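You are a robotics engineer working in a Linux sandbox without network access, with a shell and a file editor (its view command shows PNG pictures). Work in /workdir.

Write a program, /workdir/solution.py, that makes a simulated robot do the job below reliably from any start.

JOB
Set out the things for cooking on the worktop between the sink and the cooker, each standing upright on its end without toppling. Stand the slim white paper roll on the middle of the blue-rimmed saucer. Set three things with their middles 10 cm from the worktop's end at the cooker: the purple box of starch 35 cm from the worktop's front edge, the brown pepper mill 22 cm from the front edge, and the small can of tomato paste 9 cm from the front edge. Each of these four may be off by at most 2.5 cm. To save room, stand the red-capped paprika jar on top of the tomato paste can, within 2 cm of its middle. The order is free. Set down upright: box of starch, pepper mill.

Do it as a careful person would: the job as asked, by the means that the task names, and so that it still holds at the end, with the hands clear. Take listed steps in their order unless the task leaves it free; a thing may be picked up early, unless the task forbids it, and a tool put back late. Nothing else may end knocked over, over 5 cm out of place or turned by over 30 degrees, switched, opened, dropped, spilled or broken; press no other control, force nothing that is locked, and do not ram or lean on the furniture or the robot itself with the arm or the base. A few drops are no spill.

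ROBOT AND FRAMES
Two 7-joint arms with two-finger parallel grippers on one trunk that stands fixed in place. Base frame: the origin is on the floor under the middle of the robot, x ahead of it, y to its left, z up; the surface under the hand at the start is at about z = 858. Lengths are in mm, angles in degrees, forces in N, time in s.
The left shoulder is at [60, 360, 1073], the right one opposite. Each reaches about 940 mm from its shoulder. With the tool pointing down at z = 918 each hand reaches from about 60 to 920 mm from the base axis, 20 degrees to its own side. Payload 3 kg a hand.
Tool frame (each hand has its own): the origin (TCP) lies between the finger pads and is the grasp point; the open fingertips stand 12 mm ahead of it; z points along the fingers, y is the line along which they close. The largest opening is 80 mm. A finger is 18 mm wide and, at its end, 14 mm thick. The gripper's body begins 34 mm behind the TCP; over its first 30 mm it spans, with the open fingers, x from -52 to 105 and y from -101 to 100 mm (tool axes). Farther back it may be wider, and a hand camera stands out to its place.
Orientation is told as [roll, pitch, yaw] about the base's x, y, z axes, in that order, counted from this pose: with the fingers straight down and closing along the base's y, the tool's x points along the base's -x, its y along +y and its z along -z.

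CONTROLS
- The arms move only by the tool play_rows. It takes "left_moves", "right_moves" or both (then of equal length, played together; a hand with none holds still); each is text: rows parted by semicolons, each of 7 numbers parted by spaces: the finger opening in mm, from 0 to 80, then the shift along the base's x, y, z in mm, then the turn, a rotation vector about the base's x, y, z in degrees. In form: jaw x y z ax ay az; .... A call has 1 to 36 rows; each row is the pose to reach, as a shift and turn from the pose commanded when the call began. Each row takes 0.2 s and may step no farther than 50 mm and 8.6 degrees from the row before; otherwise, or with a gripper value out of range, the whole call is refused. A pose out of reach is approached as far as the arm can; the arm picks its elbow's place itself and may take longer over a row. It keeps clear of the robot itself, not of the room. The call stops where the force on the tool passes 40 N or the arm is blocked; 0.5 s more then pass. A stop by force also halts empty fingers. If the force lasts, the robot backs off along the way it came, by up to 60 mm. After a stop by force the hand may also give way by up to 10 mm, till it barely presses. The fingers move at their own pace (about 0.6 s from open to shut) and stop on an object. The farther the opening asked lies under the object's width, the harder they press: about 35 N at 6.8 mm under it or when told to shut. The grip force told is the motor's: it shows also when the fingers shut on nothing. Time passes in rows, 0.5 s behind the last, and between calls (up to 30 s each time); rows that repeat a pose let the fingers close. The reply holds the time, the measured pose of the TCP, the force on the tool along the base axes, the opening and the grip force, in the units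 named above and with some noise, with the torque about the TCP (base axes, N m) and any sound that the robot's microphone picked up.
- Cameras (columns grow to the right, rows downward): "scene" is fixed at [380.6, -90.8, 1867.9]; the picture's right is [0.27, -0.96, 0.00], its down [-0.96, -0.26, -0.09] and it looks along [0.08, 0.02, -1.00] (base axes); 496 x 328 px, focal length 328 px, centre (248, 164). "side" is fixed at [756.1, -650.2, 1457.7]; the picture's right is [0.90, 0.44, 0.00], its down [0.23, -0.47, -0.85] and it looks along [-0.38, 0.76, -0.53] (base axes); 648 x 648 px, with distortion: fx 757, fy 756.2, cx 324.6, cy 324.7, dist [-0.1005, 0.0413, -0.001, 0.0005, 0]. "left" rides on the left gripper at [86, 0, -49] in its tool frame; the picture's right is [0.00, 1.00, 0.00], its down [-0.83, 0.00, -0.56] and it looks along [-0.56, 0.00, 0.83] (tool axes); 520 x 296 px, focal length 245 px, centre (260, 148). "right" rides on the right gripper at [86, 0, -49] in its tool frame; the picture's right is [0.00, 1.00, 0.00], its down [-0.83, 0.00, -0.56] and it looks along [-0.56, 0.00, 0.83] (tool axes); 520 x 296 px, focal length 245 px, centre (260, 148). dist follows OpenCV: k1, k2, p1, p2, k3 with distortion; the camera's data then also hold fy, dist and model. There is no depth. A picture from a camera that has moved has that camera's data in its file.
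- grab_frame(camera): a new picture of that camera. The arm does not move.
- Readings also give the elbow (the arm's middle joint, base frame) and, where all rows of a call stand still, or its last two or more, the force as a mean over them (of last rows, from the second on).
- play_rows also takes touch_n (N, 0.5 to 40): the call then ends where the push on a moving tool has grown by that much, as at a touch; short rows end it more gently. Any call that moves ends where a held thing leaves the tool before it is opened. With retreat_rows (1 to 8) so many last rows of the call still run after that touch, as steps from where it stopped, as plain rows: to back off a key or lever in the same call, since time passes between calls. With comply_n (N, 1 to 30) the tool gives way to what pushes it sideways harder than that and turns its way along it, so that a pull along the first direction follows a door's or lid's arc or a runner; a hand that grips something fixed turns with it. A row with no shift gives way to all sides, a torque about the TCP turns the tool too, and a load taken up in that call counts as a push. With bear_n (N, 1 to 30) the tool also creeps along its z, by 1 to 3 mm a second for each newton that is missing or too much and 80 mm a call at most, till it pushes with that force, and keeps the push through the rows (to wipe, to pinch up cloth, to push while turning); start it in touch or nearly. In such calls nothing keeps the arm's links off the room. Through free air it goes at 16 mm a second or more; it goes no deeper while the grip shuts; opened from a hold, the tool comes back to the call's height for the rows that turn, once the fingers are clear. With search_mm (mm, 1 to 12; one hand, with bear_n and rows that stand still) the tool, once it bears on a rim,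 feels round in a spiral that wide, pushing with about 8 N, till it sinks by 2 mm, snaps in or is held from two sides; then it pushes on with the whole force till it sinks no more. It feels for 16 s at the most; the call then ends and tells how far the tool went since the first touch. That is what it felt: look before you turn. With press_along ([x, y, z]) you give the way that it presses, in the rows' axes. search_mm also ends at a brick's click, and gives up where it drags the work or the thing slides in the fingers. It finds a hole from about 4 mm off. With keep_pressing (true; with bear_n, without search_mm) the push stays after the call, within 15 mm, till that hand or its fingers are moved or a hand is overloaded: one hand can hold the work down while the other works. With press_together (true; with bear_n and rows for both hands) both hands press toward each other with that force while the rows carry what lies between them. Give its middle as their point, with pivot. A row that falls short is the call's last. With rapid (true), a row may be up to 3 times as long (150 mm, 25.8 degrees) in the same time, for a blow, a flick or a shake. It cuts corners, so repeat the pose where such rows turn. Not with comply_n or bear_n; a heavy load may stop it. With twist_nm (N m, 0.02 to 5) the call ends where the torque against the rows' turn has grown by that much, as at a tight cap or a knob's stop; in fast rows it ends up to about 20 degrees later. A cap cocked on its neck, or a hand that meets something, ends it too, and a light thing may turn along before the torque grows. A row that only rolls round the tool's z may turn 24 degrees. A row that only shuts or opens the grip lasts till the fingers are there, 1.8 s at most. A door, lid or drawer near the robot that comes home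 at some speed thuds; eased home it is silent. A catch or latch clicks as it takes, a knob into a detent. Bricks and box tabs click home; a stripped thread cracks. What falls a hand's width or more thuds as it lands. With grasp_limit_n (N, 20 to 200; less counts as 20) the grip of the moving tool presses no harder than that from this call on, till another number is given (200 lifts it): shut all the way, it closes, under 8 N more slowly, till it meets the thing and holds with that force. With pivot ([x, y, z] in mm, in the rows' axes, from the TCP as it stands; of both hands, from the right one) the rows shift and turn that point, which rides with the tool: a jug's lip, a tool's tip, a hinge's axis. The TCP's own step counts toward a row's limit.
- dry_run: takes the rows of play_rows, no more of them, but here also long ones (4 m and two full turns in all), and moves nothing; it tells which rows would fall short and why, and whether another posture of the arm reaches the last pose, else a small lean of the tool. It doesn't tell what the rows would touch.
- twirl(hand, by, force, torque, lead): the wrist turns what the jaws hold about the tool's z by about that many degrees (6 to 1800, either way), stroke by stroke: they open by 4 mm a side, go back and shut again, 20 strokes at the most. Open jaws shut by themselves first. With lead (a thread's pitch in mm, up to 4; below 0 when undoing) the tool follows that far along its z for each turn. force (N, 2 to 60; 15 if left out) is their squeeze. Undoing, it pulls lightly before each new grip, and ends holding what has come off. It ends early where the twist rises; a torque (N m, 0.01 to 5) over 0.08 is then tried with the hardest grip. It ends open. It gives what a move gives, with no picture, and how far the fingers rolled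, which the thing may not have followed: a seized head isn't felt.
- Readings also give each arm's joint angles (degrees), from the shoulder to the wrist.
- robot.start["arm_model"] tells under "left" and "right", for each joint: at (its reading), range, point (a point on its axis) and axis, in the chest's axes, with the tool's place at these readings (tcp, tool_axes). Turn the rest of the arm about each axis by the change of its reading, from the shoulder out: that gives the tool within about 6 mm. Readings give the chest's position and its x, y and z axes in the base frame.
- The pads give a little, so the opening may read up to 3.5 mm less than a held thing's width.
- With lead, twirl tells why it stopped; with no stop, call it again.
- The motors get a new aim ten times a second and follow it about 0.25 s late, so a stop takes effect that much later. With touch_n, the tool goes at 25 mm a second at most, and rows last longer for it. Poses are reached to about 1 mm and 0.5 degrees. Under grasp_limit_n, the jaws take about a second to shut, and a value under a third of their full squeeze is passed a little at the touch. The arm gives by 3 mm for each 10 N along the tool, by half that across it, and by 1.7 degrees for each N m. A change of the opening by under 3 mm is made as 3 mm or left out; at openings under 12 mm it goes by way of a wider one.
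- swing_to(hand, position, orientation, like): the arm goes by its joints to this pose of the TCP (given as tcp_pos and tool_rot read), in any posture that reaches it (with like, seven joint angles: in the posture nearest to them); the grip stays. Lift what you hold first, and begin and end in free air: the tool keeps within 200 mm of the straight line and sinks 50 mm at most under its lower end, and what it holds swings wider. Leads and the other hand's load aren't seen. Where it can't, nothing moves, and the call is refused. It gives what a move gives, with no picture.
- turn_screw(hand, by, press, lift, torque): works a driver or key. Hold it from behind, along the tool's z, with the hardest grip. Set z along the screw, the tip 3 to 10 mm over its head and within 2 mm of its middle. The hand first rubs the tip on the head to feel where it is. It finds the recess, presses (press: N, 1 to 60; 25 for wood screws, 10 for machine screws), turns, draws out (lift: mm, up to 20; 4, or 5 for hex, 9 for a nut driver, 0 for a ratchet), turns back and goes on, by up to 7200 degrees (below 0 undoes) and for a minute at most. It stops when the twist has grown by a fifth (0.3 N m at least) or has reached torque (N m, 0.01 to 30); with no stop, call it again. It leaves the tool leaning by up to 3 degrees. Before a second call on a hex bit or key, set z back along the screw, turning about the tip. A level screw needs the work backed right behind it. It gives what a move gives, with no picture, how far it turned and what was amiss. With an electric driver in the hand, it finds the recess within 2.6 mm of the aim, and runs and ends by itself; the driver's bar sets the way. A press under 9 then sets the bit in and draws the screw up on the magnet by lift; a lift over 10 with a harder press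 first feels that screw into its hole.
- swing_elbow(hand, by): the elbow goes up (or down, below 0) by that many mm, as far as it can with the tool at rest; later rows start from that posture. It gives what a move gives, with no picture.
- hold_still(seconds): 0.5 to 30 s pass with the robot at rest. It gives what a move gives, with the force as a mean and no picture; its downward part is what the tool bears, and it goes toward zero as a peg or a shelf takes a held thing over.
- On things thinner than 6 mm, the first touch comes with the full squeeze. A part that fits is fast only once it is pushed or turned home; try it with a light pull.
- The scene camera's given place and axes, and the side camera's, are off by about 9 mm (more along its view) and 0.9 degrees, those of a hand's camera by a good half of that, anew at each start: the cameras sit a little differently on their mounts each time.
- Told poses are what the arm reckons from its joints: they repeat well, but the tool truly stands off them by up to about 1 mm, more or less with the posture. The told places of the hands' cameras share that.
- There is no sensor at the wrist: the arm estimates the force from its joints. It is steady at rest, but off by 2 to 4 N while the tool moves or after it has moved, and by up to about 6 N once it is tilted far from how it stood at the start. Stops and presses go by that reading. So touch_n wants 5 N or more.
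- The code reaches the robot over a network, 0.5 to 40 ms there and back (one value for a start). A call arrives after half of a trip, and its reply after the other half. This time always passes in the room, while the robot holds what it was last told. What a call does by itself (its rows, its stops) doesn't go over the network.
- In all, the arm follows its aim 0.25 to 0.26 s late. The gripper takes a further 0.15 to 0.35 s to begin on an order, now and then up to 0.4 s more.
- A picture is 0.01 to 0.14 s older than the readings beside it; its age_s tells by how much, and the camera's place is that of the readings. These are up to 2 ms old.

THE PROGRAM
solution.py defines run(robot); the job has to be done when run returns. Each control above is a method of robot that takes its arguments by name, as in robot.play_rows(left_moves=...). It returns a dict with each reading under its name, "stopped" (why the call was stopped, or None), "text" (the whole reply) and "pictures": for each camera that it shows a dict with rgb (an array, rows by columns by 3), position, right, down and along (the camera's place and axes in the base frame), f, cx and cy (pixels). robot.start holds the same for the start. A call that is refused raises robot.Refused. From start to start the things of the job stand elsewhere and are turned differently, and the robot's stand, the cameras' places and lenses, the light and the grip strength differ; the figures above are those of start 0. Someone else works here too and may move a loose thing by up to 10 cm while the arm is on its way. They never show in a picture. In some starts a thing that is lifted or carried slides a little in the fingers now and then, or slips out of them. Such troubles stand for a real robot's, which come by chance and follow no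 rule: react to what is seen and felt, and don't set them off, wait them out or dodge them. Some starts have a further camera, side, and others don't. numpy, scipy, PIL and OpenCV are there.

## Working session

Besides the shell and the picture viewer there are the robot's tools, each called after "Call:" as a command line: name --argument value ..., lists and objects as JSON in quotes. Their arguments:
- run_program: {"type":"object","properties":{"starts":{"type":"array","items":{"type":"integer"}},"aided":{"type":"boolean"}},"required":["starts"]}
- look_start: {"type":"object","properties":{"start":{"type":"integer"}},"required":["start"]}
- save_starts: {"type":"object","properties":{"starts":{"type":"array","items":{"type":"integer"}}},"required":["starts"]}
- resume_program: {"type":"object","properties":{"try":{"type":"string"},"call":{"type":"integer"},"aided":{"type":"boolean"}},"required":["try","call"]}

Start 0 reads:
clock: 0.0
left_tcp_pos: [463.3, 144.0, 1233.5]
left_tool_rot: [0.0, 0.0, 0.0]
left_ft_force: [0.0, 0.0, 0.0]
left_moment: [0.0, 0.0, 0.0]
left_opening: 80.0
left_grip_force: 0.2
left_joint angles: [16.7, -18.6, 9.5, 114.4, 3.1, 84.0, 25.5]
left_elbow: [33.0, 353.9, 1398.1]
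right_tcp_pos: [448.4, -322.7, 1141.9]
right_tool_rot: [0.0, 0.1, 0.0]
right_ft_force: [0.0, 0.0, 0.0]
right_moment: [0.0, 0.0, 0.0]
right_opening: 80.0
right_grip_force: 0.1
right_joint angles: [0.5, -30.5, 4.2, 138.1, 2.3, 72.4, 3.5]
right_elbow: [-29.1, -355.0, 1386.9]
chest position: [0.1, 0.0, 1073.1]
chest axes: [[1.0, 0.0, 0.0], [0.0, 1.0, 0.0], [0.0, 0.0, 1.0]]
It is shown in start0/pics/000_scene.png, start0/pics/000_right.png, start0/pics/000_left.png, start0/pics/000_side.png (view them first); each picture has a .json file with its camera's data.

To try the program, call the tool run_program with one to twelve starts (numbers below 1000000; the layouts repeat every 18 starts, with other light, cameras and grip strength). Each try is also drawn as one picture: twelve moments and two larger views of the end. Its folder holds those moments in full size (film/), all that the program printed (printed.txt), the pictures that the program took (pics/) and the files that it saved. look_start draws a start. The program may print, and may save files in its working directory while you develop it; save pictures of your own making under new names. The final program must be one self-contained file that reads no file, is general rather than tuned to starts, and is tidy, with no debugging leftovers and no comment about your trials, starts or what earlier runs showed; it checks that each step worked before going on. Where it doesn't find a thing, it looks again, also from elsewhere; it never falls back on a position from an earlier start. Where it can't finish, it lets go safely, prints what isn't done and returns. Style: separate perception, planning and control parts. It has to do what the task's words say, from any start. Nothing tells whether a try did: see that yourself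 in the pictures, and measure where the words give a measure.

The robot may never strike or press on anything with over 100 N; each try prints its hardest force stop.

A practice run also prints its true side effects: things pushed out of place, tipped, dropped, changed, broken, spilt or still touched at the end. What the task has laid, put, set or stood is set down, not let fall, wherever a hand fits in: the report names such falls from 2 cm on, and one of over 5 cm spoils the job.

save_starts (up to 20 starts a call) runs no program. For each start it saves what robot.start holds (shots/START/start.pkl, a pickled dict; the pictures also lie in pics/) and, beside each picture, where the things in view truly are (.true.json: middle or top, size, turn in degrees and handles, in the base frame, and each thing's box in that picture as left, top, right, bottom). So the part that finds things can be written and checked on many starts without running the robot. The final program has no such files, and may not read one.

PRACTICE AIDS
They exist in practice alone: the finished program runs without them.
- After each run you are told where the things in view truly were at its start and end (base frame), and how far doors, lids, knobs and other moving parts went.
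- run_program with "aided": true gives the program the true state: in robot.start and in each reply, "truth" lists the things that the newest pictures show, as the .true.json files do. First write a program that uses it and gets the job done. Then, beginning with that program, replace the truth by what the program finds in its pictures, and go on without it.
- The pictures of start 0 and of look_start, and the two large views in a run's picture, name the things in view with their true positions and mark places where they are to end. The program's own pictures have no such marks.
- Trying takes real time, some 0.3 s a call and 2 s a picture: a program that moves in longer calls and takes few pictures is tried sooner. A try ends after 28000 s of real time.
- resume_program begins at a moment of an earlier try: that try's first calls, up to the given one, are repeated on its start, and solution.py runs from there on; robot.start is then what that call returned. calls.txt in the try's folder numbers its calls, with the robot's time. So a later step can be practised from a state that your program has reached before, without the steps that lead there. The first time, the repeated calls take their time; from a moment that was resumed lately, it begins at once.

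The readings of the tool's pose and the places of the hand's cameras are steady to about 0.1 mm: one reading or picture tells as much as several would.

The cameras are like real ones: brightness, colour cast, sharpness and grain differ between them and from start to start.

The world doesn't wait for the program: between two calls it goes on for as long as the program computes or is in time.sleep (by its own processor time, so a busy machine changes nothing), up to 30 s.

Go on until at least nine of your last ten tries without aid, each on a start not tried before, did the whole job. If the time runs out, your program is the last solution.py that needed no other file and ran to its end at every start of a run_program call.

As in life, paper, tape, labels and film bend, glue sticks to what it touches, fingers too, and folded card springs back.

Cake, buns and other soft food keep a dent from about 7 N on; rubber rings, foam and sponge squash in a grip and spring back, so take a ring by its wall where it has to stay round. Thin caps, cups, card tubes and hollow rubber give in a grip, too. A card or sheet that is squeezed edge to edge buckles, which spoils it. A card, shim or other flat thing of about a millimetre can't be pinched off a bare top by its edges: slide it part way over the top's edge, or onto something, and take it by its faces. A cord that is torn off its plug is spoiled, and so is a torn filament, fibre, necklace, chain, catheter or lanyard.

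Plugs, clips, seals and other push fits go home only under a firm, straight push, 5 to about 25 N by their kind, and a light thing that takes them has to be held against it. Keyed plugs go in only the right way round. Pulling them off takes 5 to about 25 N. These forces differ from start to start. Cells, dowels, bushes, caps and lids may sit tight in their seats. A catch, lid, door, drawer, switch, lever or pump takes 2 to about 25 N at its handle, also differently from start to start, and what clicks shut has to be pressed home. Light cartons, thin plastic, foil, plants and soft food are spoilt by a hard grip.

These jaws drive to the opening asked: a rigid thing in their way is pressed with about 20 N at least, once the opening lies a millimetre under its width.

```bash
cd /workdir; ls -laR . | head -50; cat start0/pics/*.json; nproc; python3 -c "import sys,numpy,scipy,cv2;print(sys.version,numpy.__version__,scipy.__version__,cv2.__version__)"
```

```text
.:
total 16
drwxr-xr-x  4 agent agent 4096 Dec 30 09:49 .
drwxr-xr-x 22 root  root  4096 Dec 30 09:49 ..
drwxr-xr-x  2 agent agent 4096 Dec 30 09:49 pics
drwxr-xr-x  3 agent agent 4096 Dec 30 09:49 start0

./pics:
total 8
drwxr-xr-x 2 agent agent 4096 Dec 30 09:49 .
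drwxr-xr-x 4 agent agent 4096 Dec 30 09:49 ..

./start0:
total 12
drwxr-xr-x 3 agent agent 4096 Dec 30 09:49 .
drwxr-xr-x 4 agent agent 4096 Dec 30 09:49 ..
drwxr-xr-x 2 agent agent 4096 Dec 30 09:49 pics

./start0/pics:
total 1360
drwxr-xr-x 2 agent agent   4096 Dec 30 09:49 .
drwxr-xr-x 3 agent agent   4096 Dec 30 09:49 ..
-rw-r--r-- 1 agent agent    194 Jan  1  1970 000_left.json
-rw-r--r-- 1 agent agent 232752 Jan  1  1970 000_left.png
-rw-r--r-- 1 agent agent    193 Jan  1  1970 000_right.json
-rw-r--r-- 1 agent agent 244520 Jan  1  1970 000_right.png
-rw-r--r-- 1 agent agent    196 Jan  1  1970 000_scene.json
-rw-r--r-- 1 agent agent 251592 Jan  1  1970 000_scene.png
-rw-r--r-- 1 agent agent    274 Jan  1  1970 000_side.json
-rw-r--r-- 1 agent agent 633983 Jan  1  1970 000_side.png
{"position": [377.6, 143.5, 1282.4], "right": [-0.001, 1.0, -0.0015], "down": [0.8263, 0.0017, 0.5632], "along": [0.5632, -0.0006, -0.8263], "f": 244.9, "cx": 260.0, "cy": 148.0, "age_s": 0.046}{"position": [361.9, -322.3, 1191.3], "right": [0.0006, 1.0, -0.0006], "down": [0.8271, -0.0002, 0.562], "along": [0.562, -0.0009, -0.8271], "f": 244.9, "cx": 260.0, "cy": 148.0, "age_s": 0.02}{"position": [380.6, -90.8, 1867.9], "right": [0.2651, -0.9642, 0.0], "down": [-0.9606, -0.2641, -0.0865], "along": [0.0834, 0.0229, -0.9963], "f": 327.9, "cx": 248.0, "cy": 164.0, "age_s": 0.064}{"position": [756.1, -650.2, 1457.7], "right": [0.8966, 0.4428, 0.0], "down": [0.2329, -0.4717, -0.8504], "along": [-0.3766, 0.7625, -0.5261], "f": 757.0, "cx": 324.6, "cy": 324.7, "fy": 756.2, "dist": [-0.1005, 0.0413, -0.001, 0.0005, 0], "model": "radial", "age_s": 0.078}2
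3.13.15 (main, Aug  5 2026, 12:25:43) [GCC 15.3.0] 2.3.5 1.16.1 4.12.0
```

View /workdir/start0/pics/000_scene.png

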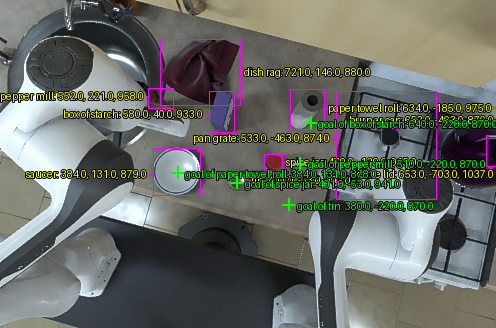

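View /workdir/start0/pics/000_side.png

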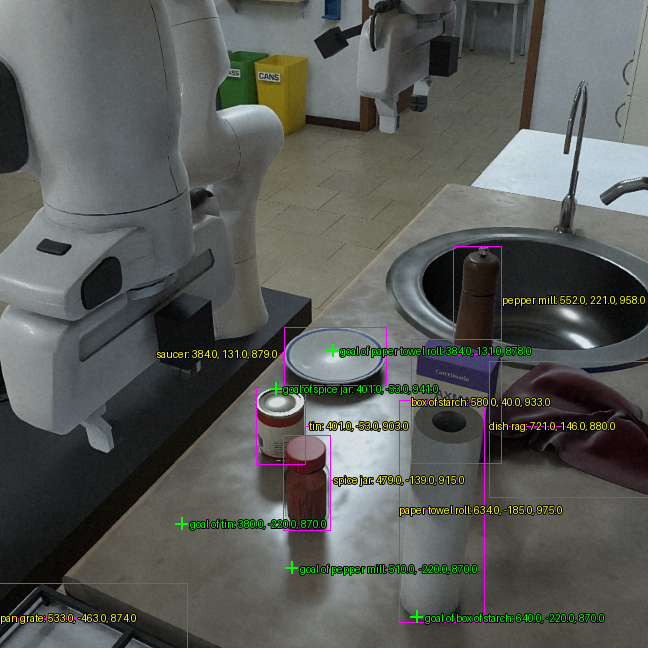

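View /workdir/start0/pics/000_left.png

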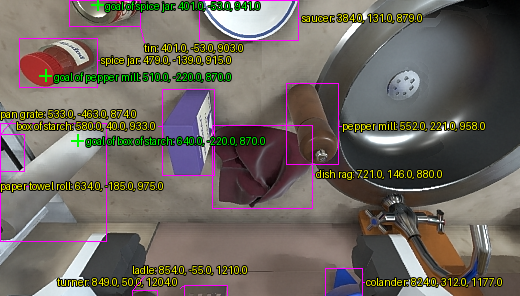

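View /workdir/start0/pics/000_right.png

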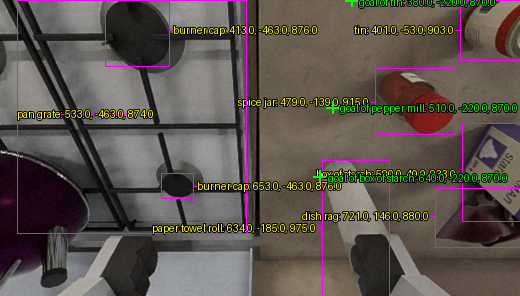

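Call:
save_starts --starts '[0,1,2,3,4,5,6,7,8,9,10,11,12,13,14,15,16,17]'

```text
shots/0: start.pkl, pics/000_scene.true.json, pics/000_right.true.json, pics/000_left.true.json, pics/000_side.true.json
shots/1: start.pkl, pics/000_scene.true.json, pics/000_right.true.json, pics/000_left.true.json, pics/000_side.true.json
shots/2: start.pkl, pics/000_scene.true.json, pics/000_right.true.json, pics/000_left.true.json, pics/000_side.true.json
shots/3: start.pkl, pics/000_scene.true.json, pics/000_right.true.json, pics/000_left.true.json, pics/000_side.true.json
shots/4: start.pkl, pics/000_scene.true.json, pics/000_right.true.json, pics/000_left.true.json, pics/000_side.true.json
shots/5: start.pkl, pics/000_scene.true.json, pics/000_right.true.json, pics/000_left.true.json, pics/000_side.true.json
shots/6: start.pkl, pics/000_scene.true.json, pics/000_right.true.json, pics/000_left.true.json, pics/000_side.true.json
shots/7: start.pkl, pics/000_scene.true.json, pics/000_right.true.json, pics/000_left.true.json, pics/000_side.true.json
shots/8: start.pkl, pics/000_scene.true.json, pics/000_right.true.json, pics/000_left.true.json, pics/000_side.true.json
shots/9: start.pkl, pics/000_scene.true.json, pics/000_right.true.json, pics/000_left.true.json, pics/000_side.true.json
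shots/10: start.pkl, pics/000_scene.true.json, pics/000_right.true.json, pics/000_left.true.json, pics/000_side.true.json
shots/11: start.pkl, pics/000_scene.true.json, pics/000_right.true.json, pics/000_left.true.json, pics/000_side.true.json
shots/12: start.pkl, pics/000_scene.true.json, pics/000_right.true.json, pics/000_left.true.json, pics/000_side.true.json
shots/13: start.pkl, pics/000_scene.true.json, pics/000_right.true.json, pics/000_left.true.json, pics/000_side.true.json
shots/14: start.pkl, pics/000_scene.true.json, pics/000_right.true.json, pics/000_left.true.json, pics/000_side.true.json
shots/15: start.pkl, pics/000_scene.true.json, pics/000_right.true.json, pics/000_left.true.json, pics/000_side.true.json
shots/16: start.pkl, pics/000_scene.true.json, pics/000_right.true.json, pics/000_left.true.json, pics/000_side.true.json
shots/17: start.pkl, pics/000_scene.true.json, pics/000_right.true.json, pics/000_left.true.json, pics/000_side.true.json
```

```bash
cd /workdir; ls shots/0 shots/0/pics; cat shots/0/pics/000_scene.true.json; echo; cat shots/0/pics/000_left.true.json; echo; python3 -c "
import pickle
d=pickle.load(open('shots/0/start.pkl','rb'))
for k,v in d.items():
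    if k=='pictures':
        for c,p in v.items(): print(c,{a:(b if a!='rgb' else b.shape) for a,b in p.items()})
    else: print(k,repr(v))
"
```

```text
shots/0:
pics
start.pkl

shots/0/pics:
000_left.json
000_left.png
000_left.true.json
000_right.json
000_right.png
000_right.true.json
000_scene.json
000_scene.png
000_scene.true.json
000_side.json
000_side.png
000_side.true.json
{"time_s": 0.0, "things": [{"name": "paper towel roll", "centre": [634.0, -185.0, 975.0], "size": [56.0, 56.0, 215.0], "yaw": -72.0, "tilt": 0, "foot_top_z": [868.0, 1083.0], "box": [290, 89, 324, 129]}, {"name": "saucer", "centre": [384.0, 131.0, 879.0], "size": [140.0, 140.0, 22.0], "yaw": -1.0, "tilt": 0, "foot_top_z": [868.0, 891.0], "box": [153, 148, 200, 195]}, {"name": "box of starch", "centre": [580.0, 40.0, 933.0], "size": [85.0, 40.0, 130.0], "yaw": 180.0, "tilt": 0, "foot_top_z": [868.0, 998.0], "box": [209, 91, 234, 132]}, {"name": "sink worktop", "top": [500.0, -70.0, 868.0], "size": [340.0, 420.0], "yaw": -180.0}, {"name": "pepper mill", "centre": [552.0, 221.0, 958.0], "size": [56.0, 56.0, 180.0], "yaw": -90.0, "tilt": 0, "foot_top_z": [868.0, 1048.0], "box": [148, 88, 173, 108]}, {"name": "tin", "centre": [401.0, -53.0, 903.0], "size": [54.0, 53.0, 70.0], "yaw": -180.0, "tilt": 0, "foot_top_z": [868.0, 938.0], "box": [227, 171, 247, 191]}, {"name": "spice jar", "centre": [479.0, -139.0, 915.0], "size": [48.0, 48.0, 95.0], "yaw": -130.0, "tilt": 0, "foot_top_z": [868.0, 963.0], "box": [264, 154, 282, 172]}, {"name": "burner cap", "centre": [413.0, -463.0, 876.0], "size": [72.0, 72.0, 5.0], "yaw": -90.0, "tilt": 0, "foot_top_z": [874.0, 879.0]}, {"name": "pan grate", "centre": [533.0, -463.0, 874.0], "size": [230.0, 466.0, 33.0], "yaw": -90.0, "tilt": 0, "foot_top_z": [858.0, 891.0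], "box": [336, 91, 436, 199]}, {"name": "burner cap", "centre": [653.0, -463.0, 876.0], "size": [54.0, 54.0, 5.0], "yaw": -90.0, "tilt": 0, "foot_top_z": [874.0, 879.0], "box": [381, 128, 399, 145]}, {"name": "turner", "centre": [849.0, 50.0, 1204.0], "size": [315.0, 75.0, 12.0], "yaw": 0.0, "tilt": 90, "foot_top_z": [1046.0, 1361.0], "handles": [[849.0, 50.0, 1281.0]]}, {"name": "colander", "centre": [824.0, 312.0, 1177.0], "size": [370.0, 200.0, 89.0], "yaw": 176.0, "tilt": 85, "foot_top_z": [987.0, 1366.0], "handles": [[853.0, 320.0, 1300.0]]}, {"name": "ladle", "centre": [854.0, -55.0, 1210.0], "size": [301.0, 80.0, 32.0], "yaw": 180.0, "tilt": 88, "foot_top_z": [1059.0, 1362.0], "handles": [[846.0, -55.0, 1281.0]]}, {"name": "dish rag", "centre": [721.0, 146.0, 880.0], "corners": [[813.0, 52.0, 869.0], [784.0, 203.0, 873.0], [651.0, 266.0, 871.0], [617.0, 61.0, 901.0]], "top_z": 909.0, "own_corners": [[739.0, 149.0, 870.0], [813.0, 52.0, 869.0], [617.0, 61.0, 901.0], [653.0, 238.0, 870.0]], "lies_open": 0.51, "box": [160, 39, 240, 105]}, {"name": "kettle lid", "centre": [653.0, -703.0, 1037.0], "size": [89.0, 89.0, 36.0], "yaw": 80.0, "tilt": 0, "foot_top_z": [1019.0, 1055.0], "box": [486, 135, 496, 166]}]}
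{"time_s": 0.0, "things": [{"name": "paper towel roll", "centre": [634.0, -185.0, 975.0], "size": [56.0, 56.0, 215.0], "yaw": -72.0, "tilt": 0, "foot_top_z": [868.0, 1083.0], "box": [0, 123, 106, 241]}, {"name": "saucer", "centre": [384.0, 131.0, 879.0], "size": [140.0, 140.0, 22.0], "yaw": -1.0, "tilt": 0, "foot_top_z": [868.0, 891.0], "box": [199, 0, 298, 40]}, {"name": "box of starch", "centre": [580.0, 40.0, 933.0], "size": [85.0, 40.0, 130.0], "yaw": 180.0, "tilt": 0, "foot_top_z": [868.0, 998.0], "box": [162, 89, 214, 175]}, {"name": "sink worktop", "top": [500.0, -70.0, 868.0], "size": [340.0, 420.0], "yaw": -180.0}, {"name": "pepper mill", "centre": [552.0, 221.0, 958.0], "size": [56.0, 56.0, 180.0], "yaw": -90.0, "tilt": 0, "foot_top_z": [868.0, 1048.0], "box": [286, 83, 338, 164]}, {"name": "tin", "centre": [401.0, -53.0, 903.0], "size": [54.0, 53.0, 70.0], "yaw": -180.0, "tilt": 0, "foot_top_z": [868.0, 938.0], "box": [69, 0, 140, 26]}, {"name": "spice jar", "centre": [479.0, -139.0, 915.0], "size": [48.0, 48.0, 95.0], "yaw": -130.0, "tilt": 0, "foot_top_z": [868.0, 963.0], "box": [19, 38, 97, 87]}, {"name": "burner cap", "centre": [413.0, -463.0, 876.0], "size": [72.0, 72.0, 5.0], "yaw": -90.0, "tilt": 0, "foot_top_z": [874.0, 879.0]}, {"name": "pan grate", "centre": [533.0, -463.0, 874.0], "size": [230.0, 466.0, 33.0], "yaw": -90.0, "tilt": 0, "foot_top_z": [858.0, 891.0], "box": [0, 134, 24, 171]}, {"name": "burner cap", "centre": [653.0, -463.0, 876.0], "size": [54.0, 54.0, 5.0], "yaw": -90.0, "tilt": 0, "foot_top_z": [874.0, 879.0]}, {"name": "turner", "centre": [849.0, 50.0, 1204.0], "size": [315.0, 75.0, 12.0], "yaw": 0.0, "tilt": 90, "foot_top_z": [1046.0, 1361.0], "handles": [[849.0, 50.0, 1281.0]], "box": [184, 285, 227, 296]}, {"name": "colander", "centre":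 [824.0, 312.0, 1177.0], "size": [370.0, 200.0, 89.0], "yaw": 176.0, "tilt": 85, "foot_top_z": [987.0, 1366.0], "handles": [[853.0, 320.0, 1300.0]], "box": [325, 268, 362, 296]}, {"name": "ladle", "centre": [854.0, -55.0, 1210.0], "size": [301.0, 80.0, 32.0], "yaw": 180.0, "tilt": 88, "foot_top_z": [1059.0, 1362.0], "handles": [[846.0, -55.0, 1281.0]], "box": [132, 290, 157, 296]}, {"name": "dish rag", "centre": [721.0, 146.0, 880.0], "corners": [[813.0, 52.0, 869.0], [784.0, 203.0, 873.0], [651.0, 266.0, 871.0], [617.0, 61.0, 901.0]], "top_z": 909.0, "own_corners": [[739.0, 149.0, 870.0], [813.0, 52.0, 869.0], [617.0, 61.0, 901.0], [653.0, 238.0, 870.0]], "lies_open": 0.51, "box": [212, 125, 312, 208]}, {"name": "kettle lid", "centre": [653.0, -703.0, 1037.0], "size": [89.0, 89.0, 36.0], "yaw": 80.0, "tilt": 0, "foot_top_z": [1019.0, 1055.0]}]}
stopped None
text 'clock: 0.0\nleft_tcp_pos: [463.3, 144.0, 1233.5]\nleft_tool_rot: [0.0, 0.0, 0.0]\nleft_ft_force: [0.0, 0.0, 0.0]\nleft_moment: [0.0, 0.0, 0.0]\nleft_opening: 80.0\nleft_grip_force: 0.2\nleft_joint angles: [16.7, -18.6, 9.5, 114.4, 3.1, 84.0, 25.5]\nleft_elbow: [33.0, 353.9, 1398.1]\nright_tcp_pos: [448.4, -322.7, 1141.9]\nright_tool_rot: [0.0, 0.1, 0.0]\nright_ft_force: [0.0, 0.0, 0.0]\nright_moment: [0.0, 0.0, 0.0]\nright_opening: 80.0\nright_grip_force: 0.1\nright_joint angles: [0.5, -30.5, 4.2, 138.1, 2.3, 72.4, 3.5]\nright_elbow: [-29.1, -355.0, 1386.9]\nchest position: [0.1, 0.0, 1073.1]\nchest axes: [[1.0, 0.0, 0.0], [0.0, 1.0, 0.0], [0.0, 0.0, 1.0]]'
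clock 0.0
left_tcp_pos [463.3, 144.0, 1233.5]
left_tool_rot [0.0, 0.0, 0.0]
left_ft_force [0.0, 0.0, 0.0]
left_moment [0.0, 0.0, 0.0]
left_opening 80.0
left_grip_force 0.2
left_joint angles [16.7, -18.6, 9.5, 114.4, 3.1, 84.0, 25.5]
left_elbow [33.0, 353.9, 1398.1]
right_tcp_pos [448.4, -322.7, 1141.9]
right_tool_rot [0.0, 0.1, 0.0]
right_ft_force [0.0, 0.0, 0.0]
right_moment [0.0, 0.0, 0.0]
right_opening 80.0
right_grip_force 0.1
right_joint angles [0.5, -30.5, 4.2, 138.1, 2.3, 72.4, 3.5]
right_elbow [-29.1, -355.0, 1386.9]
chest position [0.1, 0.0, 1073.1]
chest axes [[1.0, 0.0, 0.0], [0.0, 1.0, 0.0], [0.0, 0.0, 1.0]]
scene {'position': array([ 380.6,  -90.8, 1867.9]), 'right': array([ 0.2651, -0.9642,  0.    ]), 'down': array([-0.9606, -0.2641, -0.0865]), 'along': array([ 0.0834,  0.0229, -0.9963]), 'f': 327.9, 'cx': 248.0, 'cy': 164.0, 'age_s': 0.064, 'rgb': (328, 496, 3)}
right {'position': array([ 361.9, -322.3, 1191.3]), 'right': array([ 6.e-04,  1.e+00, -6.e-04]), 'down': array([ 8.271e-01, -2.000e-04,  5.620e-01]), 'along': array([ 0.562 , -0.0009, -0.8271]), 'f': 244.9, 'cx': 260.0, 'cy': 148.0, 'age_s': 0.02, 'rgb': (296, 520, 3)}
left {'position': array([ 377.6,  143.5, 1282.4]), 'right': array([-0.001 ,  1.    , -0.0015]), 'down': array([0.8263, 0.0017, 0.5632]), 'along': array([ 5.632e-01, -6.000e-04, -8.263e-01]), 'f': 244.9, 'cx': 260.0, 'cy': 148.0, 'age_s': 0.046, 'rgb': (296, 520, 3)}
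side {'position': array([ 756.1, -650.2, 1457.7]), 'right': array([0.8966, 0.4428, 0.    ]), 'down': array([ 0.2329, -0.4717, -0.8504]), 'along': array([-0.3766,  0.7625, -0.5261]), 'f': 757.0, 'cx': 324.6, 'cy': 324.7, 'fy': 756.2, 'dist': array([-0.1005,  0.0413, -0.001 ,  0.0005,  0.    ]), 'model': 'radial', 'age_s': 0.078, 'rgb': (648, 648, 3)}
arm_model {'left': {'at': [16.74, -18.65, 9.54, 114.4, 3.08, 83.97, 25.5], 'range': [[-164.0, 164.0], [-99.0, 99.0], [-164.0, 164.0], [6.0, 174.0], [-164.0, 164.0], [-33.0, 179.0], [-209.0, 119.0]], 'point': [[60.0, 360.0, 0.0], [60.0, 360.0, 0.0], [-36.8, 389.1, 299.4], [33.1, 353.8, 325.4], [383.8, 181.9, 367.3], [383.8, 181.9, 367.3], [463.3, 144.0, 260.4]], 'axis': [[0.0, 0.0, -1.0], [0.2881, 0.9576, 0.0], [0.3062, -0.0921, -0.9475], [0.4344, 0.8992, 0.053], [-0.8979, 0.4277, 0.1043], [0.43, 0.9028, -0.0004], [-0.0006, 0.0007, 1.0]], 'slides': [False, False, False, False, False, False, False], 'tcp': [463.4, 143.9, 160.4], 'tool_axes': [[-1.0, -0.0006, -0.0006], [-0.0006, 1.0, -0.0007], [0.0006, -0.0007, -1.0]]}, 'right': {'at': [0.47, -30.46, 4.23, 138.08, 2.27, 72.38, 3.46], 'range': [[-164.0, 164.0], [-99.0, 99.0], [-164.0, 164.0], [6.0, 174.0], [-164.0, 164.0], [-33.0, 179.0], [-209.0, 119.0]], 'point': [[60.0, -360.0, 0.0], [60.0, -360.0, 0.0], [-100.2, -361.3, 272.4], [-29.3, -354.6, 314.1], [360.7, -328.0, 276.0], [360.7, -328.0, 276.0], [448.4, -322.7, 168.9]], 'axis': [[0.0, 0.0, 1.0], [-0.0082, 1.0, 0.0], [-0.507, -0.0041, 0.862], [-0.0717, 0.9967, -0.0374], [0.9511, 0.057, -0.3037], [-0.0597, 0.9982, 0.0004], [-0.0011, 0.0003, -1.0]], 'slides': [False, False, False, False, False, False, False], 'tcp': [448.3, -322.7, 68.9], 'tool_axes': [[-1.0, 0.0006, 0.0011], [0.0006, 1.0, 0.0003], [-0.0011, 0.0003, -1.0]]}}
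```

```bash
cd /workdir; mkdir -p dev; cat > dev/summ.py <<'E'
import pickle,json,sys,glob,os
import numpy as np
for s in sorted(int(x) for x in os.listdir('shots')):
    d=pickle.load(open(f'shots/{s}/start.pkl','rb'))
    T={}
    for f in glob.glob(f'shots/{s}/pics/*.true.json'):
        for t in json.load(open(f))['things']: T[t['name']]=t
    print('==',s,list(d['pictures']),d['left_tcp_pos'],d['left_tool_rot'],d['right_tcp_pos'],d['right_tool_rot'],d['chest position'],d['pictures']['scene']['position'],d['pictures']['scene']['f'],d['pictures']['scene']['rgb'].shape,d['pictures']['left']['f'])
    for n in ['sink worktop','paper towel roll','saucer','box of starch','pepper mill','tin','spice jar','pan grate','dish rag']:
        t=T.get(n)
        if t: print('   ',n,t.get('centre',t.get('top')),t.get('size'),t.get('yaw'),t.get('tilt'))
    print('    others',[(n,T[n].get('centre')) for n in T if n not in ['sink worktop','paper towel roll','saucer','box of starch','pepper mill','tin','spice jar','pan grate','dish rag','burner cap']])
E
python3 dev/summ.py
```

```text
== 0 ['scene', 'right', 'left', 'side'] [463.3, 144.0, 1233.5] [0.0, 0.0, 0.0] [448.4, -322.7, 1141.9] [0.0, 0.1, 0.0] [0.1, 0.0, 1073.1] [ 380.6  -90.8 1867.9] 327.9 (328, 496, 3) 244.9
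    sink worktop [500.0, -70.0, 868.0] [340.0, 420.0] -180.0 None
    paper towel roll [634.0, -185.0, 975.0] [56.0, 56.0, 215.0] -72.0 0
    saucer [384.0, 131.0, 879.0] [140.0, 140.0, 22.0] -1.0 0
    box of starch [580.0, 40.0, 933.0] [85.0, 40.0, 130.0] 180.0 0
    pepper mill [552.0, 221.0, 958.0] [56.0, 56.0, 180.0] -90.0 0
    tin [401.0, -53.0, 903.0] [54.0, 53.0, 70.0] -180.0 0
    spice jar [479.0, -139.0, 915.0] [48.0, 48.0, 95.0] -130.0 0
    pan grate [533.0, -463.0, 874.0] [230.0, 466.0, 33.0] -90.0 0
    dish rag [721.0, 146.0, 880.0] None None None
    others [('turner', [849.0, 50.0, 1204.0]), ('colander', [824.0, 312.0, 1177.0]), ('ladle', [854.0, -55.0, 1210.0]), ('kettle lid', [653.0, -703.0, 1037.0])]
== 1 ['scene', 'right', 'left', 'side'] [494.0, 179.2, 1227.3] [0.0, 0.0, -0.1] [534.3, -240.8, 1156.8] [0.0, -0.1, 0.0] [-0.1, 0.0, 1072.9] [ 511.9  -63.5 1876.6] 357.4 (328, 496, 3) 244.9
    sink worktop [600.0, -20.0, 868.0] [340.0, 420.0] 180.0 None
    paper towel roll [714.0, -39.0, 975.0] [56.0, 56.0, 215.0] -1.0 0
    saucer [517.0, 176.0, 879.0] [140.0, 140.0, 22.0] -140.0 0
    box of starch [680.0, 90.0, 933.0] [85.0, 40.0, 130.0] 180.0 0
    pepper mill [670.0, 220.0, 958.0] [56.0, 56.0, 180.0] 180.0 0
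    tin [468.0, -26.0, 903.0] [54.0, 53.0, 70.0] 83.0 0
    spice jar [637.0, -85.0, 915.0] [48.0, 48.0, 95.0] 31.0 0
    pan grate [633.0, -413.0, 874.0] [230.0, 466.0, 33.0] -90.0 0
    others [('gas cooker ignition button', [365.0, -343.0, 813.0]), ('masher', [949.0, -195.0, 1216.0]), ('gas cooker oven light button', [365.0, -423.0, 813.0]), ('skimmer', [949.0, -100.0, 1206.0]), ('gas cooker timer', [352.0, -348.0, 762.0])]
== 2 ['scene', 'right', 'left', 'side'] [498.0, 149.3, 1160.9] [0.0, 0.1, 0.0] [526.7, -288.1, 1214.9] [0.0, 0.0, 0.0] [0.2, -0.1, 1072.9] [ 535.3 -190.2 1821. ] 354.7 (328, 496, 3) 244.9
    sink worktop [600.0, -20.0, 868.0] [340.0, 420.0] -180.0 None
    paper towel roll [777.0, -33.0, 975.0] [56.0, 56.0, 215.0] -113.0 0
    saucer [527.0, 130.0, 879.0] [140.0, 140.0, 22.0] 173.0 0
    box of starch [680.0, 90.0, 933.0] [85.0, 40.0, 130.0] 180.0 0
    pepper mill [638.0, 303.0, 958.0] [56.0, 56.0, 180.0] 49.0 0
    tin [557.0, -74.0, 903.0] [54.0, 53.0, 70.0] 40.0 0
    spice jar [682.0, -26.0, 915.0] [48.0, 48.0, 95.0] 34.0 0
    pan grate [633.0, -413.0, 874.0] [230.0, 466.0, 33.0] -90.0 0
    dish rag [821.0, 196.0, 880.0] None None None
    others []
== 3 ['scene', 'right', 'left', 'side'] [547.5, 210.2, 1179.9] [0.0, 0.0, -0.1] [433.6, -217.9, 1238.6] [0.0, 0.0, 0.0] [-0.1, 0.0, 1073.0] [ 221.3  -25.6 1813.7] 450.6 (328, 496, 3) 244.9
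    sink worktop [500.0, -20.0, 868.0] [340.0, 420.0] 180.0 None
    paper towel roll [675.0, -160.0, 975.0] [56.0, 56.0, 215.0] 168.0 0
    saucer [386.0, 156.0, 879.0] [140.0, 140.0, 22.0] 108.0 0
    box of starch [580.0, 90.0, 933.0] [85.0, 40.0, 130.0] 180.0 0
    pepper mill [563.0, 246.0, 958.0] [56.0, 56.0, 180.0] -64.0 0
    tin [581.0, -57.0, 903.0] [54.0, 53.0, 70.0] 106.0 0
    spice jar [333.0, 15.0, 915.0] [48.0, 48.0, 95.0] -36.0 0
    pan grate [533.0, -413.0, 874.0] [230.0, 466.0, 33.0] -90.0 0
    dish rag [722.0, 196.0, 880.0] None None None
    others [('oven mitt', [847.0, 184.0, 1237.0]), ('colander', [824.0, 361.0, 1177.0]), ('turner', [849.0, 100.0, 1204.0]), ('ladle', [854.0, -5.0, 1210.0]), ('mixer tap spout', [757.0, 510.0, 1052.0]), ('masher', [849.0, -195.0, 1216.0])]
== 4 ['scene', 'right', 'left', 'side'] [514.7, 279.9, 1172.9] [0.0, 0.0, -0.1] [580.8, -166.5, 1239.1] [0.0, 0.0, -0.1] [-0.0, 0.1, 1072.9] [ 462.2  212.5 1859.1] 342.3 (328, 496, 3) 244.9
    sink worktop [600.0, 30.0, 868.0] [340.0, 420.0] 180.0 None
    paper towel roll [756.0, 65.0, 975.0] [56.0, 56.0, 215.0] 134.0 0
    saucer [498.0, 240.0, 879.0] [140.0, 140.0, 22.0] -137.0 0
    box of starch [680.0, 140.0, 933.0] [85.0, 40.0, 130.0] 180.0 0
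    pepper mill [665.0, 349.0, 958.0] [56.0, 56.0, 180.0] 117.0 0
    tin [436.0, 32.0, 903.0] [54.0, 53.0, 70.0] -59.0 0
    spice jar [642.0, 20.0, 915.0] [48.0, 48.0, 95.0] -34.0 0
    pan grate [633.0, -363.0, 874.0] [230.0, 466.0, 33.0] -90.0 0
    dish rag [822.0, 246.0, 880.0] None None None
    others [('masher', [949.0, -145.0, 1216.0]), ('skimmer', [949.0, -50.0, 1206.0]), ('ladle', [954.0, 45.0, 1210.0]), ('oven mitt', [947.0, 234.0, 1237.0])]
== 5 ['scene', 'right', 'left', 'side'] [508.5, 207.9, 1166.0] [0.0, 0.0, -0.1] [619.8, -285.1, 1208.5] [0.0, 0.0, 0.0] [0.1, -0.2, 1072.8] [ 573.9 -246.2 2207. ] 450.6 (328, 496, 3) 244.9
    sink worktop [600.0, -20.0, 868.0] [340.0, 420.0] 180.0 None
    paper towel roll [723.0, -215.0, 975.0] [56.0, 56.0, 215.0] 20.0 0
    saucer [518.0, 197.0, 879.0] [140.0, 140.0, 22.0] -21.0 0
    box of starch [680.0, 90.0, 933.0] [85.0, 40.0, 130.0] 180.0 0
    pepper mill [673.0, 281.0, 958.0] [56.0, 56.0, 180.0] -173.0 0
    tin [448.0, 12.0, 903.0] [54.0, 53.0, 70.0] -119.0 0
    spice jar [597.0, 11.0, 915.0] [48.0, 48.0, 95.0] 122.0 0
    pan grate [633.0, -413.0, 874.0] [230.0, 466.0, 33.0] -90.0 0
    dish rag [822.0, 196.0, 880.0] None None None
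    others [('masher', [949.0, -195.0, 1216.0]), ('skimmer', [949.0, -100.0, 1206.0]), ('gas cooker hob cover', [923.0, -533.0, 1168.0]), ('kettle lid', [753.0, -653.0, 1037.0]), ('ladle', [954.0, -5.0, 1210.0])]
== 6 ['scene', 'right', 'left', 'side'] [541.8, 266.0, 1228.6] [0.0, 0.0, -0.1] [544.9, -245.3, 1244.6] [0.0, 0.0, 0.0] [0.0, -0.1, 1073.0] [ 499.2  -42.9 1836.1] 425.5 (328, 496, 3) 244.9
    sink worktop [550.0, -20.0, 868.0] [340.0, 420.0] 180.0 None
    paper towel roll [553.0, -140.0, 975.0] [56.0, 56.0, 215.0] 48.0 0
    saucer [449.0, 187.0, 879.0] [140.0, 140.0, 22.0] 172.0 0
    box of starch [630.0, 90.0, 933.0] [85.0, 40.0, 130.0] 180.0 0
    pepper mill [600.0, 161.0, 958.0] [56.0, 56.0, 180.0] 31.0 0
    tin [590.0, -28.0, 903.0] [54.0, 53.0, 70.0] 120.0 0
    spice jar [390.0, 49.0, 915.0] [48.0, 48.0, 95.0] 17.0 0
    pan grate [583.0, -413.0, 874.0] [230.0, 466.0, 33.0] -90.0 0
    dish rag [772.0, 196.0, 880.0] None None None
    others [('colander', [874.0, 361.0, 1177.0]), ('masher', [899.0, -195.0, 1216.0]), ('oven mitt', [897.0, 184.0, 1237.0]), ('skimmer', [899.0, -100.0, 1206.0]), ('turner', [899.0, 100.0, 1204.0]), ('mixer tap spout', [807.0, 510.0, 1052.0])]
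== 7 ['scene', 'right', 'left', 'side'] [652.3, 192.5, 1167.3] [0.0, -0.1, 0.1] [631.4, -268.9, 1170.8] [0.0, 0.0, 0.0] [0.1, -0.1, 1073.0] [ 421.9 -128.6 1890.7] 450.6 (328, 496, 3) 244.9
    sink worktop [600.0, -20.0, 868.0] [340.0, 420.0] 180.0 None
    paper towel roll [677.0, -106.0, 975.0] [56.0, 56.0, 215.0] 53.0 0
    saucer [535.0, 177.0, 879.0] [140.0, 140.0, 22.0] -1.0 0
    box of starch [680.0, 90.0, 933.0] [85.0, 40.0, 130.0] 180.0 0
    pepper mill [659.0, 206.0, 958.0] [56.0, 56.0, 180.0] -59.0 0
    tin [447.0, -20.0, 903.0] [54.0, 53.0, 70.0] -136.0 0
    spice jar [630.0, -3.0, 915.0] [48.0, 48.0, 95.0] -143.0 0
    pan grate [633.0, -413.0, 874.0] [230.0, 466.0, 33.0] -90.0 0
    dish rag [822.0, 196.0, 880.0] None None None
    others [('colander', [924.0, 361.0, 1177.0]), ('ladle', [954.0, -5.0, 1210.0]), ('skimmer', [949.0, -100.0, 1206.0]), ('gas cooker hob cover', [923.0, -533.0, 1168.0]), ('mixer tap spout', [857.0, 510.0, 1052.0])]
== 8 ['scene', 'right', 'left', 'side'] [531.6, 153.2, 1224.2] [0.0, -0.1, -0.1] [582.8, -313.2, 1140.2] [0.0, 0.0, -0.1] [-0.2, 0.1, 1073.1] [ 499.7 -147.2 1875.5] 387.5 (328, 496, 3) 244.9
    sink worktop [550.0, -20.0, 868.0] [340.0, 420.0] 180.0 None
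    paper towel roll [680.0, -41.0, 975.0] [56.0, 56.0, 215.0] 147.0 0
    saucer [440.0, 136.0, 879.0] [140.0, 140.0, 22.0] -22.0 0
    box of starch [630.0, 90.0, 933.0] [85.0, 40.0, 130.0] 180.0 0
    pepper mill [607.0, 265.0, 958.0] [56.0, 56.0, 180.0] -2.0 0
    tin [432.0, -43.0, 903.0] [54.0, 53.0, 70.0] -2.0 0
    spice jar [601.0, -90.0, 915.0] [48.0, 48.0, 95.0] -99.0 0
    pan grate [583.0, -413.0, 874.0] [230.0, 466.0, 33.0] -90.0 0
    others [('masher', [899.0, -195.0, 1216.0]), ('gas cooker hob cover', [873.0, -533.0, 1168.0]), ('oven mitt', [897.0, 184.0, 1237.0]), ('turner', [899.0, 100.0, 1204.0]), ('kettle lid', [703.0, -653.0, 1037.0]), ('skimmer', [899.0, -100.0, 1206.0])]
== 9 ['scene', 'right', 'left', 'side'] [556.3, 201.0, 1145.5] [0.1, 0.0, -0.1] [553.6, -163.7, 1220.2] [0.0, 0.0, 0.0] [0.0, 0.1, 1072.8] [ 555.5  376.7 2194.4] 450.6 (328, 496, 3) 244.9
    sink worktop [600.0, 30.0, 868.0] [340.0, 420.0] 180.0 None
    paper towel roll [652.0, -39.0, 975.0] [56.0, 56.0, 215.0] 126.0 0
    saucer [495.0, 237.0, 879.0] [140.0, 140.0, 22.0] 14.0 0
    box of starch [680.0, 140.0, 933.0] [85.0, 40.0, 130.0] 180.0 0
    pepper mill [645.0, 267.0, 958.0] [56.0, 56.0, 180.0] 1.0 0
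    tin [444.0, -45.0, 903.0] [54.0, 53.0, 70.0] -177.0 0
    spice jar [602.0, 40.0, 915.0] [48.0, 48.0, 95.0] -95.0 0
    pan grate [633.0, -363.0, 874.0] [230.0, 466.0, 33.0] -90.0 0
    dish rag [822.0, 246.0, 880.0] None None None
    others [('skimmer', [949.0, -50.0, 1206.0]), ('ladle', [954.0, 45.0, 1210.0])]
== 10 ['scene', 'right', 'left', 'side'] [454.0, 169.7, 1244.4] [0.0, 0.0, -0.1] [613.4, -241.1, 1168.5] [0.0, 0.0, 0.0] [0.1, -0.1, 1072.8] [ 453.4    5.6 1882.9] 262.9 (328, 496, 3) 244.9
    sink worktop [500.0, -20.0, 868.0] [340.0, 420.0] 180.0 None
    paper towel roll [641.0, -100.0, 975.0] [56.0, 56.0, 215.0] 71.0 0
    saucer [403.0, 171.0, 879.0] [140.0, 140.0, 22.0] 96.0 0
    box of starch [580.0, 90.0, 933.0] [85.0, 40.0, 130.0] 180.0 0
    pepper mill [553.0, 273.0, 958.0] [56.0, 56.0, 180.0] 116.0 0
    tin [324.0, -95.0, 903.0] [54.0, 53.0, 70.0] -166.0 0
    spice jar [426.0, 46.0, 915.0] [48.0, 48.0, 95.0] -177.0 0
    pan grate [533.0, -413.0, 874.0] [230.0, 466.0, 33.0] -90.0 0
    others [('masher', [849.0, -195.0, 1216.0]), ('skimmer', [849.0, -100.0, 1206.0]), ('ladle', [854.0, -5.0, 1210.0]), ('gas cooker hob cover', [823.0, -533.0, 1168.0]), ('turner', [849.0, 100.0, 1204.0]), ('colander', [824.0, 361.0, 1177.0])]
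== 11 ['scene', 'right', 'left', 'side'] [443.4, 196.6, 1215.9] [0.0, 0.0, -0.1] [516.9, -271.2, 1195.3] [0.0, -0.1, 0.1] [-0.1, -0.1, 1072.9] [ 187.9 -114.6 1842.2] 275.6 (328, 496, 3) 244.9
    sink worktop [550.0, -20.0, 868.0] [340.0, 420.0] 180.0 None
    paper towel roll [710.0, -168.0, 975.0] [56.0, 56.0, 215.0] 72.0 0
    saucer [501.0, 111.0, 879.0] [140.0, 140.0, 22.0] 87.0 0
    box of starch [630.0, 90.0, 933.0] [85.0, 40.0, 130.0] 180.0 0
    pepper mill [623.0, 264.0, 958.0] [56.0, 56.0, 180.0] -173.0 0
    tin [374.0, -60.0, 903.0] [54.0, 53.0, 70.0] -107.0 0
    spice jar [703.0, 4.0, 915.0] [48.0, 48.0, 95.0] -117.0 0
    pan grate [583.0, -413.0, 874.0] [230.0, 466.0, 33.0] -90.0 0
    others [('masher', [899.0, -195.0, 1216.0]), ('skimmer', [899.0, -100.0, 1206.0]), ('gas cooker hob cover', [873.0, -533.0, 1168.0])]
== 12 ['scene', 'right', 'left', 'side'] [488.2, 209.8, 1166.1] [0.0, 0.0, 0.0] [457.9, -242.8, 1246.0] [0.0, 0.0, -0.1] [-0.2, -0.0, 1073.0] [ 361.    90.6 2225.7] 450.6 (328, 496, 3) 244.9
    sink worktop [600.0, -20.0, 868.0] [340.0, 420.0] 180.0 None
    paper towel roll [675.0, -95.0, 975.0] [56.0, 56.0, 215.0] -70.0 0
    saucer [485.0, 173.0, 879.0] [140.0, 140.0, 22.0] 128.0 0
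    box of starch [680.0, 90.0, 933.0] [85.0, 40.0, 130.0] 180.0 0
    pepper mill [661.0, 245.0, 958.0] [56.0, 56.0, 180.0] 113.0 0
    tin [454.0, -3.0, 903.0] [54.0, 53.0, 70.0] -15.0 0
    spice jar [582.0, -93.0, 915.0] [48.0, 48.0, 95.0] 171.0 0
    pan grate [633.0, -413.0, 874.0] [230.0, 466.0, 33.0] -90.0 0
    dish rag [822.0, 196.0, 880.0] None None None
    others []
== 13 ['scene', 'right', 'left', 'side'] [530.0, 151.4, 1146.8] [0.1, 0.1, 0.0] [512.3, -300.7, 1173.6] [0.0, 0.0, 0.0] [-0.0, -0.1, 1073.0] [  42.6 -112.  1840.8] 398.3 (328, 496, 3) 244.9
    sink worktop [500.0, -70.0, 868.0] [340.0, 420.0] -180.0 None
    paper towel roll [569.0, -164.0, 975.0] [56.0, 56.0, 215.0] 98.0 0
    saucer [375.0, 70.0, 879.0] [140.0, 140.0, 22.0] 98.0 0
    box of starch [580.0, 40.0, 933.0] [85.0, 40.0, 130.0] 180.0 0
    pepper mill [569.0, 113.0, 958.0] [56.0, 56.0, 180.0] 156.0 0
    tin [337.0, -99.0, 903.0] [54.0, 53.0, 70.0] 155.0 0
    spice jar [466.0, -73.0, 915.0] [48.0, 48.0, 95.0] 159.0 0
    pan grate [533.0, -463.0, 874.0] [230.0, 466.0, 33.0] -90.0 0
    dish rag [721.0, 146.0, 880.0] None None None
    others [('masher', [849.0, -245.0, 1216.0]), ('skimmer', [849.0, -150.0, 1206.0]), ('ladle', [854.0, -55.0, 1210.0]), ('mixer tap spout', [757.0, 460.0, 1052.0]), ('gas cooker hob cover', [823.0, -583.0, 1168.0])]
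== 14 ['scene', 'right', 'left', 'side'] [484.5, 174.7, 1192.5] [0.0, 0.0, -0.1] [646.0, -239.8, 1154.0] [0.0, 0.0, 0.0] [0.0, -0.1, 1073.0] [ 313.2  326.6 2230.5] 450.6 (328, 496, 3) 244.9
    sink worktop [550.0, 30.0, 868.0] [340.0, 420.0] 180.0 None
    paper towel roll [720.0, -67.0, 975.0] [56.0, 56.0, 215.0] 53.0 0
    saucer [477.0, 241.0, 879.0] [140.0, 140.0, 22.0] 59.0 0
    box of starch [630.0, 140.0, 933.0] [85.0, 40.0, 130.0] 180.0 0
    pepper mill [621.0, 225.0, 958.0] [56.0, 56.0, 180.0] -96.0 0
    tin [378.0, -182.0, 903.0] [54.0, 53.0, 70.0] 150.0 0
    spice jar [536.0, -23.0, 915.0] [48.0, 48.0, 95.0] -60.0 0
    pan grate [583.0, -363.0, 874.0] [230.0, 466.0, 33.0] -90.0 0
    others [('masher', [899.0, -145.0, 1216.0]), ('skimmer', [899.0, -50.0, 1206.0]), ('gas cooker hob cover', [873.0, -483.0, 1168.0]), ('ladle', [904.0, 45.0, 1210.0]), ('kettle lid', [703.0, -603.0, 1037.0]), ('kettle', [706.0, -585.0, 1009.0])]
== 15 ['scene', 'right', 'left', 'side'] [557.0, 161.2, 1165.3] [0.0, 0.0, 0.0] [500.9, -236.8, 1205.0] [0.0, 0.0, 0.0] [-0.1, 0.0, 1073.0] [ 558.5  -30.1 1880.2] 357.5 (328, 496, 3) 244.9
    sink worktop [600.0, -20.0, 868.0] [340.0, 420.0] 180.0 None
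    paper towel roll [778.0, -100.0, 975.0] [56.0, 56.0, 215.0] 152.0 0
    saucer [490.0, 197.0, 879.0] [140.0, 140.0, 22.0] -28.0 0
    box of starch [680.0, 90.0, 933.0] [85.0, 40.0, 130.0] 180.0 0
    pepper mill [661.0, 242.0, 958.0] [56.0, 56.0, 180.0] -43.0 0
    tin [422.0, -125.0, 903.0] [54.0, 53.0, 70.0] -139.0 0
    spice jar [648.0, -74.0, 915.0] [48.0, 48.0, 95.0] 25.0 0
    pan grate [633.0, -413.0, 874.0] [230.0, 466.0, 33.0] -90.0 0
    dish rag [822.0, 196.0, 880.0] None None None
    others [('oven mitt', [947.0, 184.0, 1237.0]), ('turner', [949.0, 100.0, 1204.0]), ('colander', [924.0, 361.0, 1177.0]), ('ladle', [954.0, -5.0, 1210.0])]
== 16 ['scene', 'right', 'left', 'side'] [473.3, 106.6, 1223.8] [0.0, 0.1, 0.0] [535.5, -308.1, 1234.6] [0.0, 0.0, 0.0] [0.1, 0.1, 1073.1] [ 438.1  -42.6 1848.9] 428.6 (328, 496, 3) 244.9
    sink worktop [550.0, -70.0, 868.0] [340.0, 420.0] -180.0 None
    paper towel roll [654.0, -271.0, 975.0] [56.0, 56.0, 215.0] 63.0 0
    saucer [455.0, 132.0, 879.0] [140.0, 140.0, 22.0] -46.0 0
    box of starch [630.0, 40.0, 933.0] [85.0, 40.0, 130.0] 180.0 0
    pepper mill [619.0, 219.0, 958.0] [56.0, 56.0, 180.0] -19.0 0
    tin [593.0, -105.0, 903.0] [54.0, 53.0, 70.0] -101.0 0
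    spice jar [480.0, -19.0, 915.0] [48.0, 48.0, 95.0] -42.0 0
    pan grate [583.0, -463.0, 874.0] [230.0, 466.0, 33.0] -90.0 0
    others [('masher', [899.0, -245.0, 1216.0]), ('skimmer', [899.0, -150.0, 1206.0]), ('oven mitt', [897.0, 134.0, 1237.0]), ('turner', [899.0, 50.0, 1204.0]), ('gas cooker hob cover', [873.0, -583.0, 1168.0]), ('ladle', [904.0, -55.0, 1210.0])]
== 17 ['scene', 'right', 'left', 'side'] [644.4, 223.0, 1141.7] [0.0, 0.0, 0.0] [506.2, -242.8, 1179.6] [0.0, 0.0, 0.0] [-0.0, 0.0, 1073.2] [ 173.7  -51.7 1819.1] 360.4 (328, 496, 3) 244.9
    sink worktop [600.0, -20.0, 868.0] [340.0, 420.0] 180.0 None
    paper towel roll [752.0, 16.0, 975.0] [56.0, 56.0, 215.0] -57.0 0
    saucer [489.0, 147.0, 879.0] [140.0, 140.0, 22.0] 78.0 0
    box of starch [680.0, 90.0, 933.0] [85.0, 40.0, 130.0] 180.0 0
    pepper mill [651.0, 171.0, 958.0] [56.0, 56.0, 180.0] 88.0 0
    tin [459.0, 13.0, 903.0] [54.0, 53.0, 70.0] -104.0 0
    spice jar [647.0, -35.0, 915.0] [48.0, 48.0, 95.0] 88.0 0
    pan grate [633.0, -413.0, 874.0] [230.0, 466.0, 33.0] -90.0 0
    dish rag [822.0, 196.0, 880.0] None None None
    others [('oven mitt', [947.0, 184.0, 1237.0]), ('colander', [924.0, 361.0, 1177.0]), ('turner', [949.0, 100.0, 1204.0]), ('mixer tap spout', [857.0, 510.0, 1052.0]), ('ladle', [954.0, -5.0, 1210.0]), ('cold tap', [899.0, 445.0, 936.0])]
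```

```bash
cd /workdir; cat > dev/mont.py <<'E'
import pickle,sys
import numpy as np,cv2
cam=sys.argv[1]; ss=[int(x) for x in sys.argv[3:]]
ims=[]
for s in ss:
    d=pickle.load(open(f'shots/{s}/start.pkl','rb'))
    if cam not in d['pictures']: continue
    im=d['pictures'][cam]['rgb'][:,:,::-1].copy()
    cv2.putText(im,str(s),(5,20),0,0.7,(0,255,255),2)
    ims.append(im)
H=max(i.shape[0] for i in ims);W=max(i.shape[1] for i in ims)
n=3;r=(len(ims)+n-1)//n
M=np.zeros((H*r,W*n,3),np.uint8)
for k,i in enumerate(ims): M[k//n*H:k//n*H+i.shape[0],k%n*W:k%n*W+i.shape[1]]=i
cv2.imwrite(sys.argv[2],M)
E
python3 dev/mont.py scene dev/m1.png 0 1 2 3 4 5 6 7 8; python3 dev/mont.py scene dev/m2.png 9 10 11 12 13 14 15 16 17
```

```text
(no output)
```

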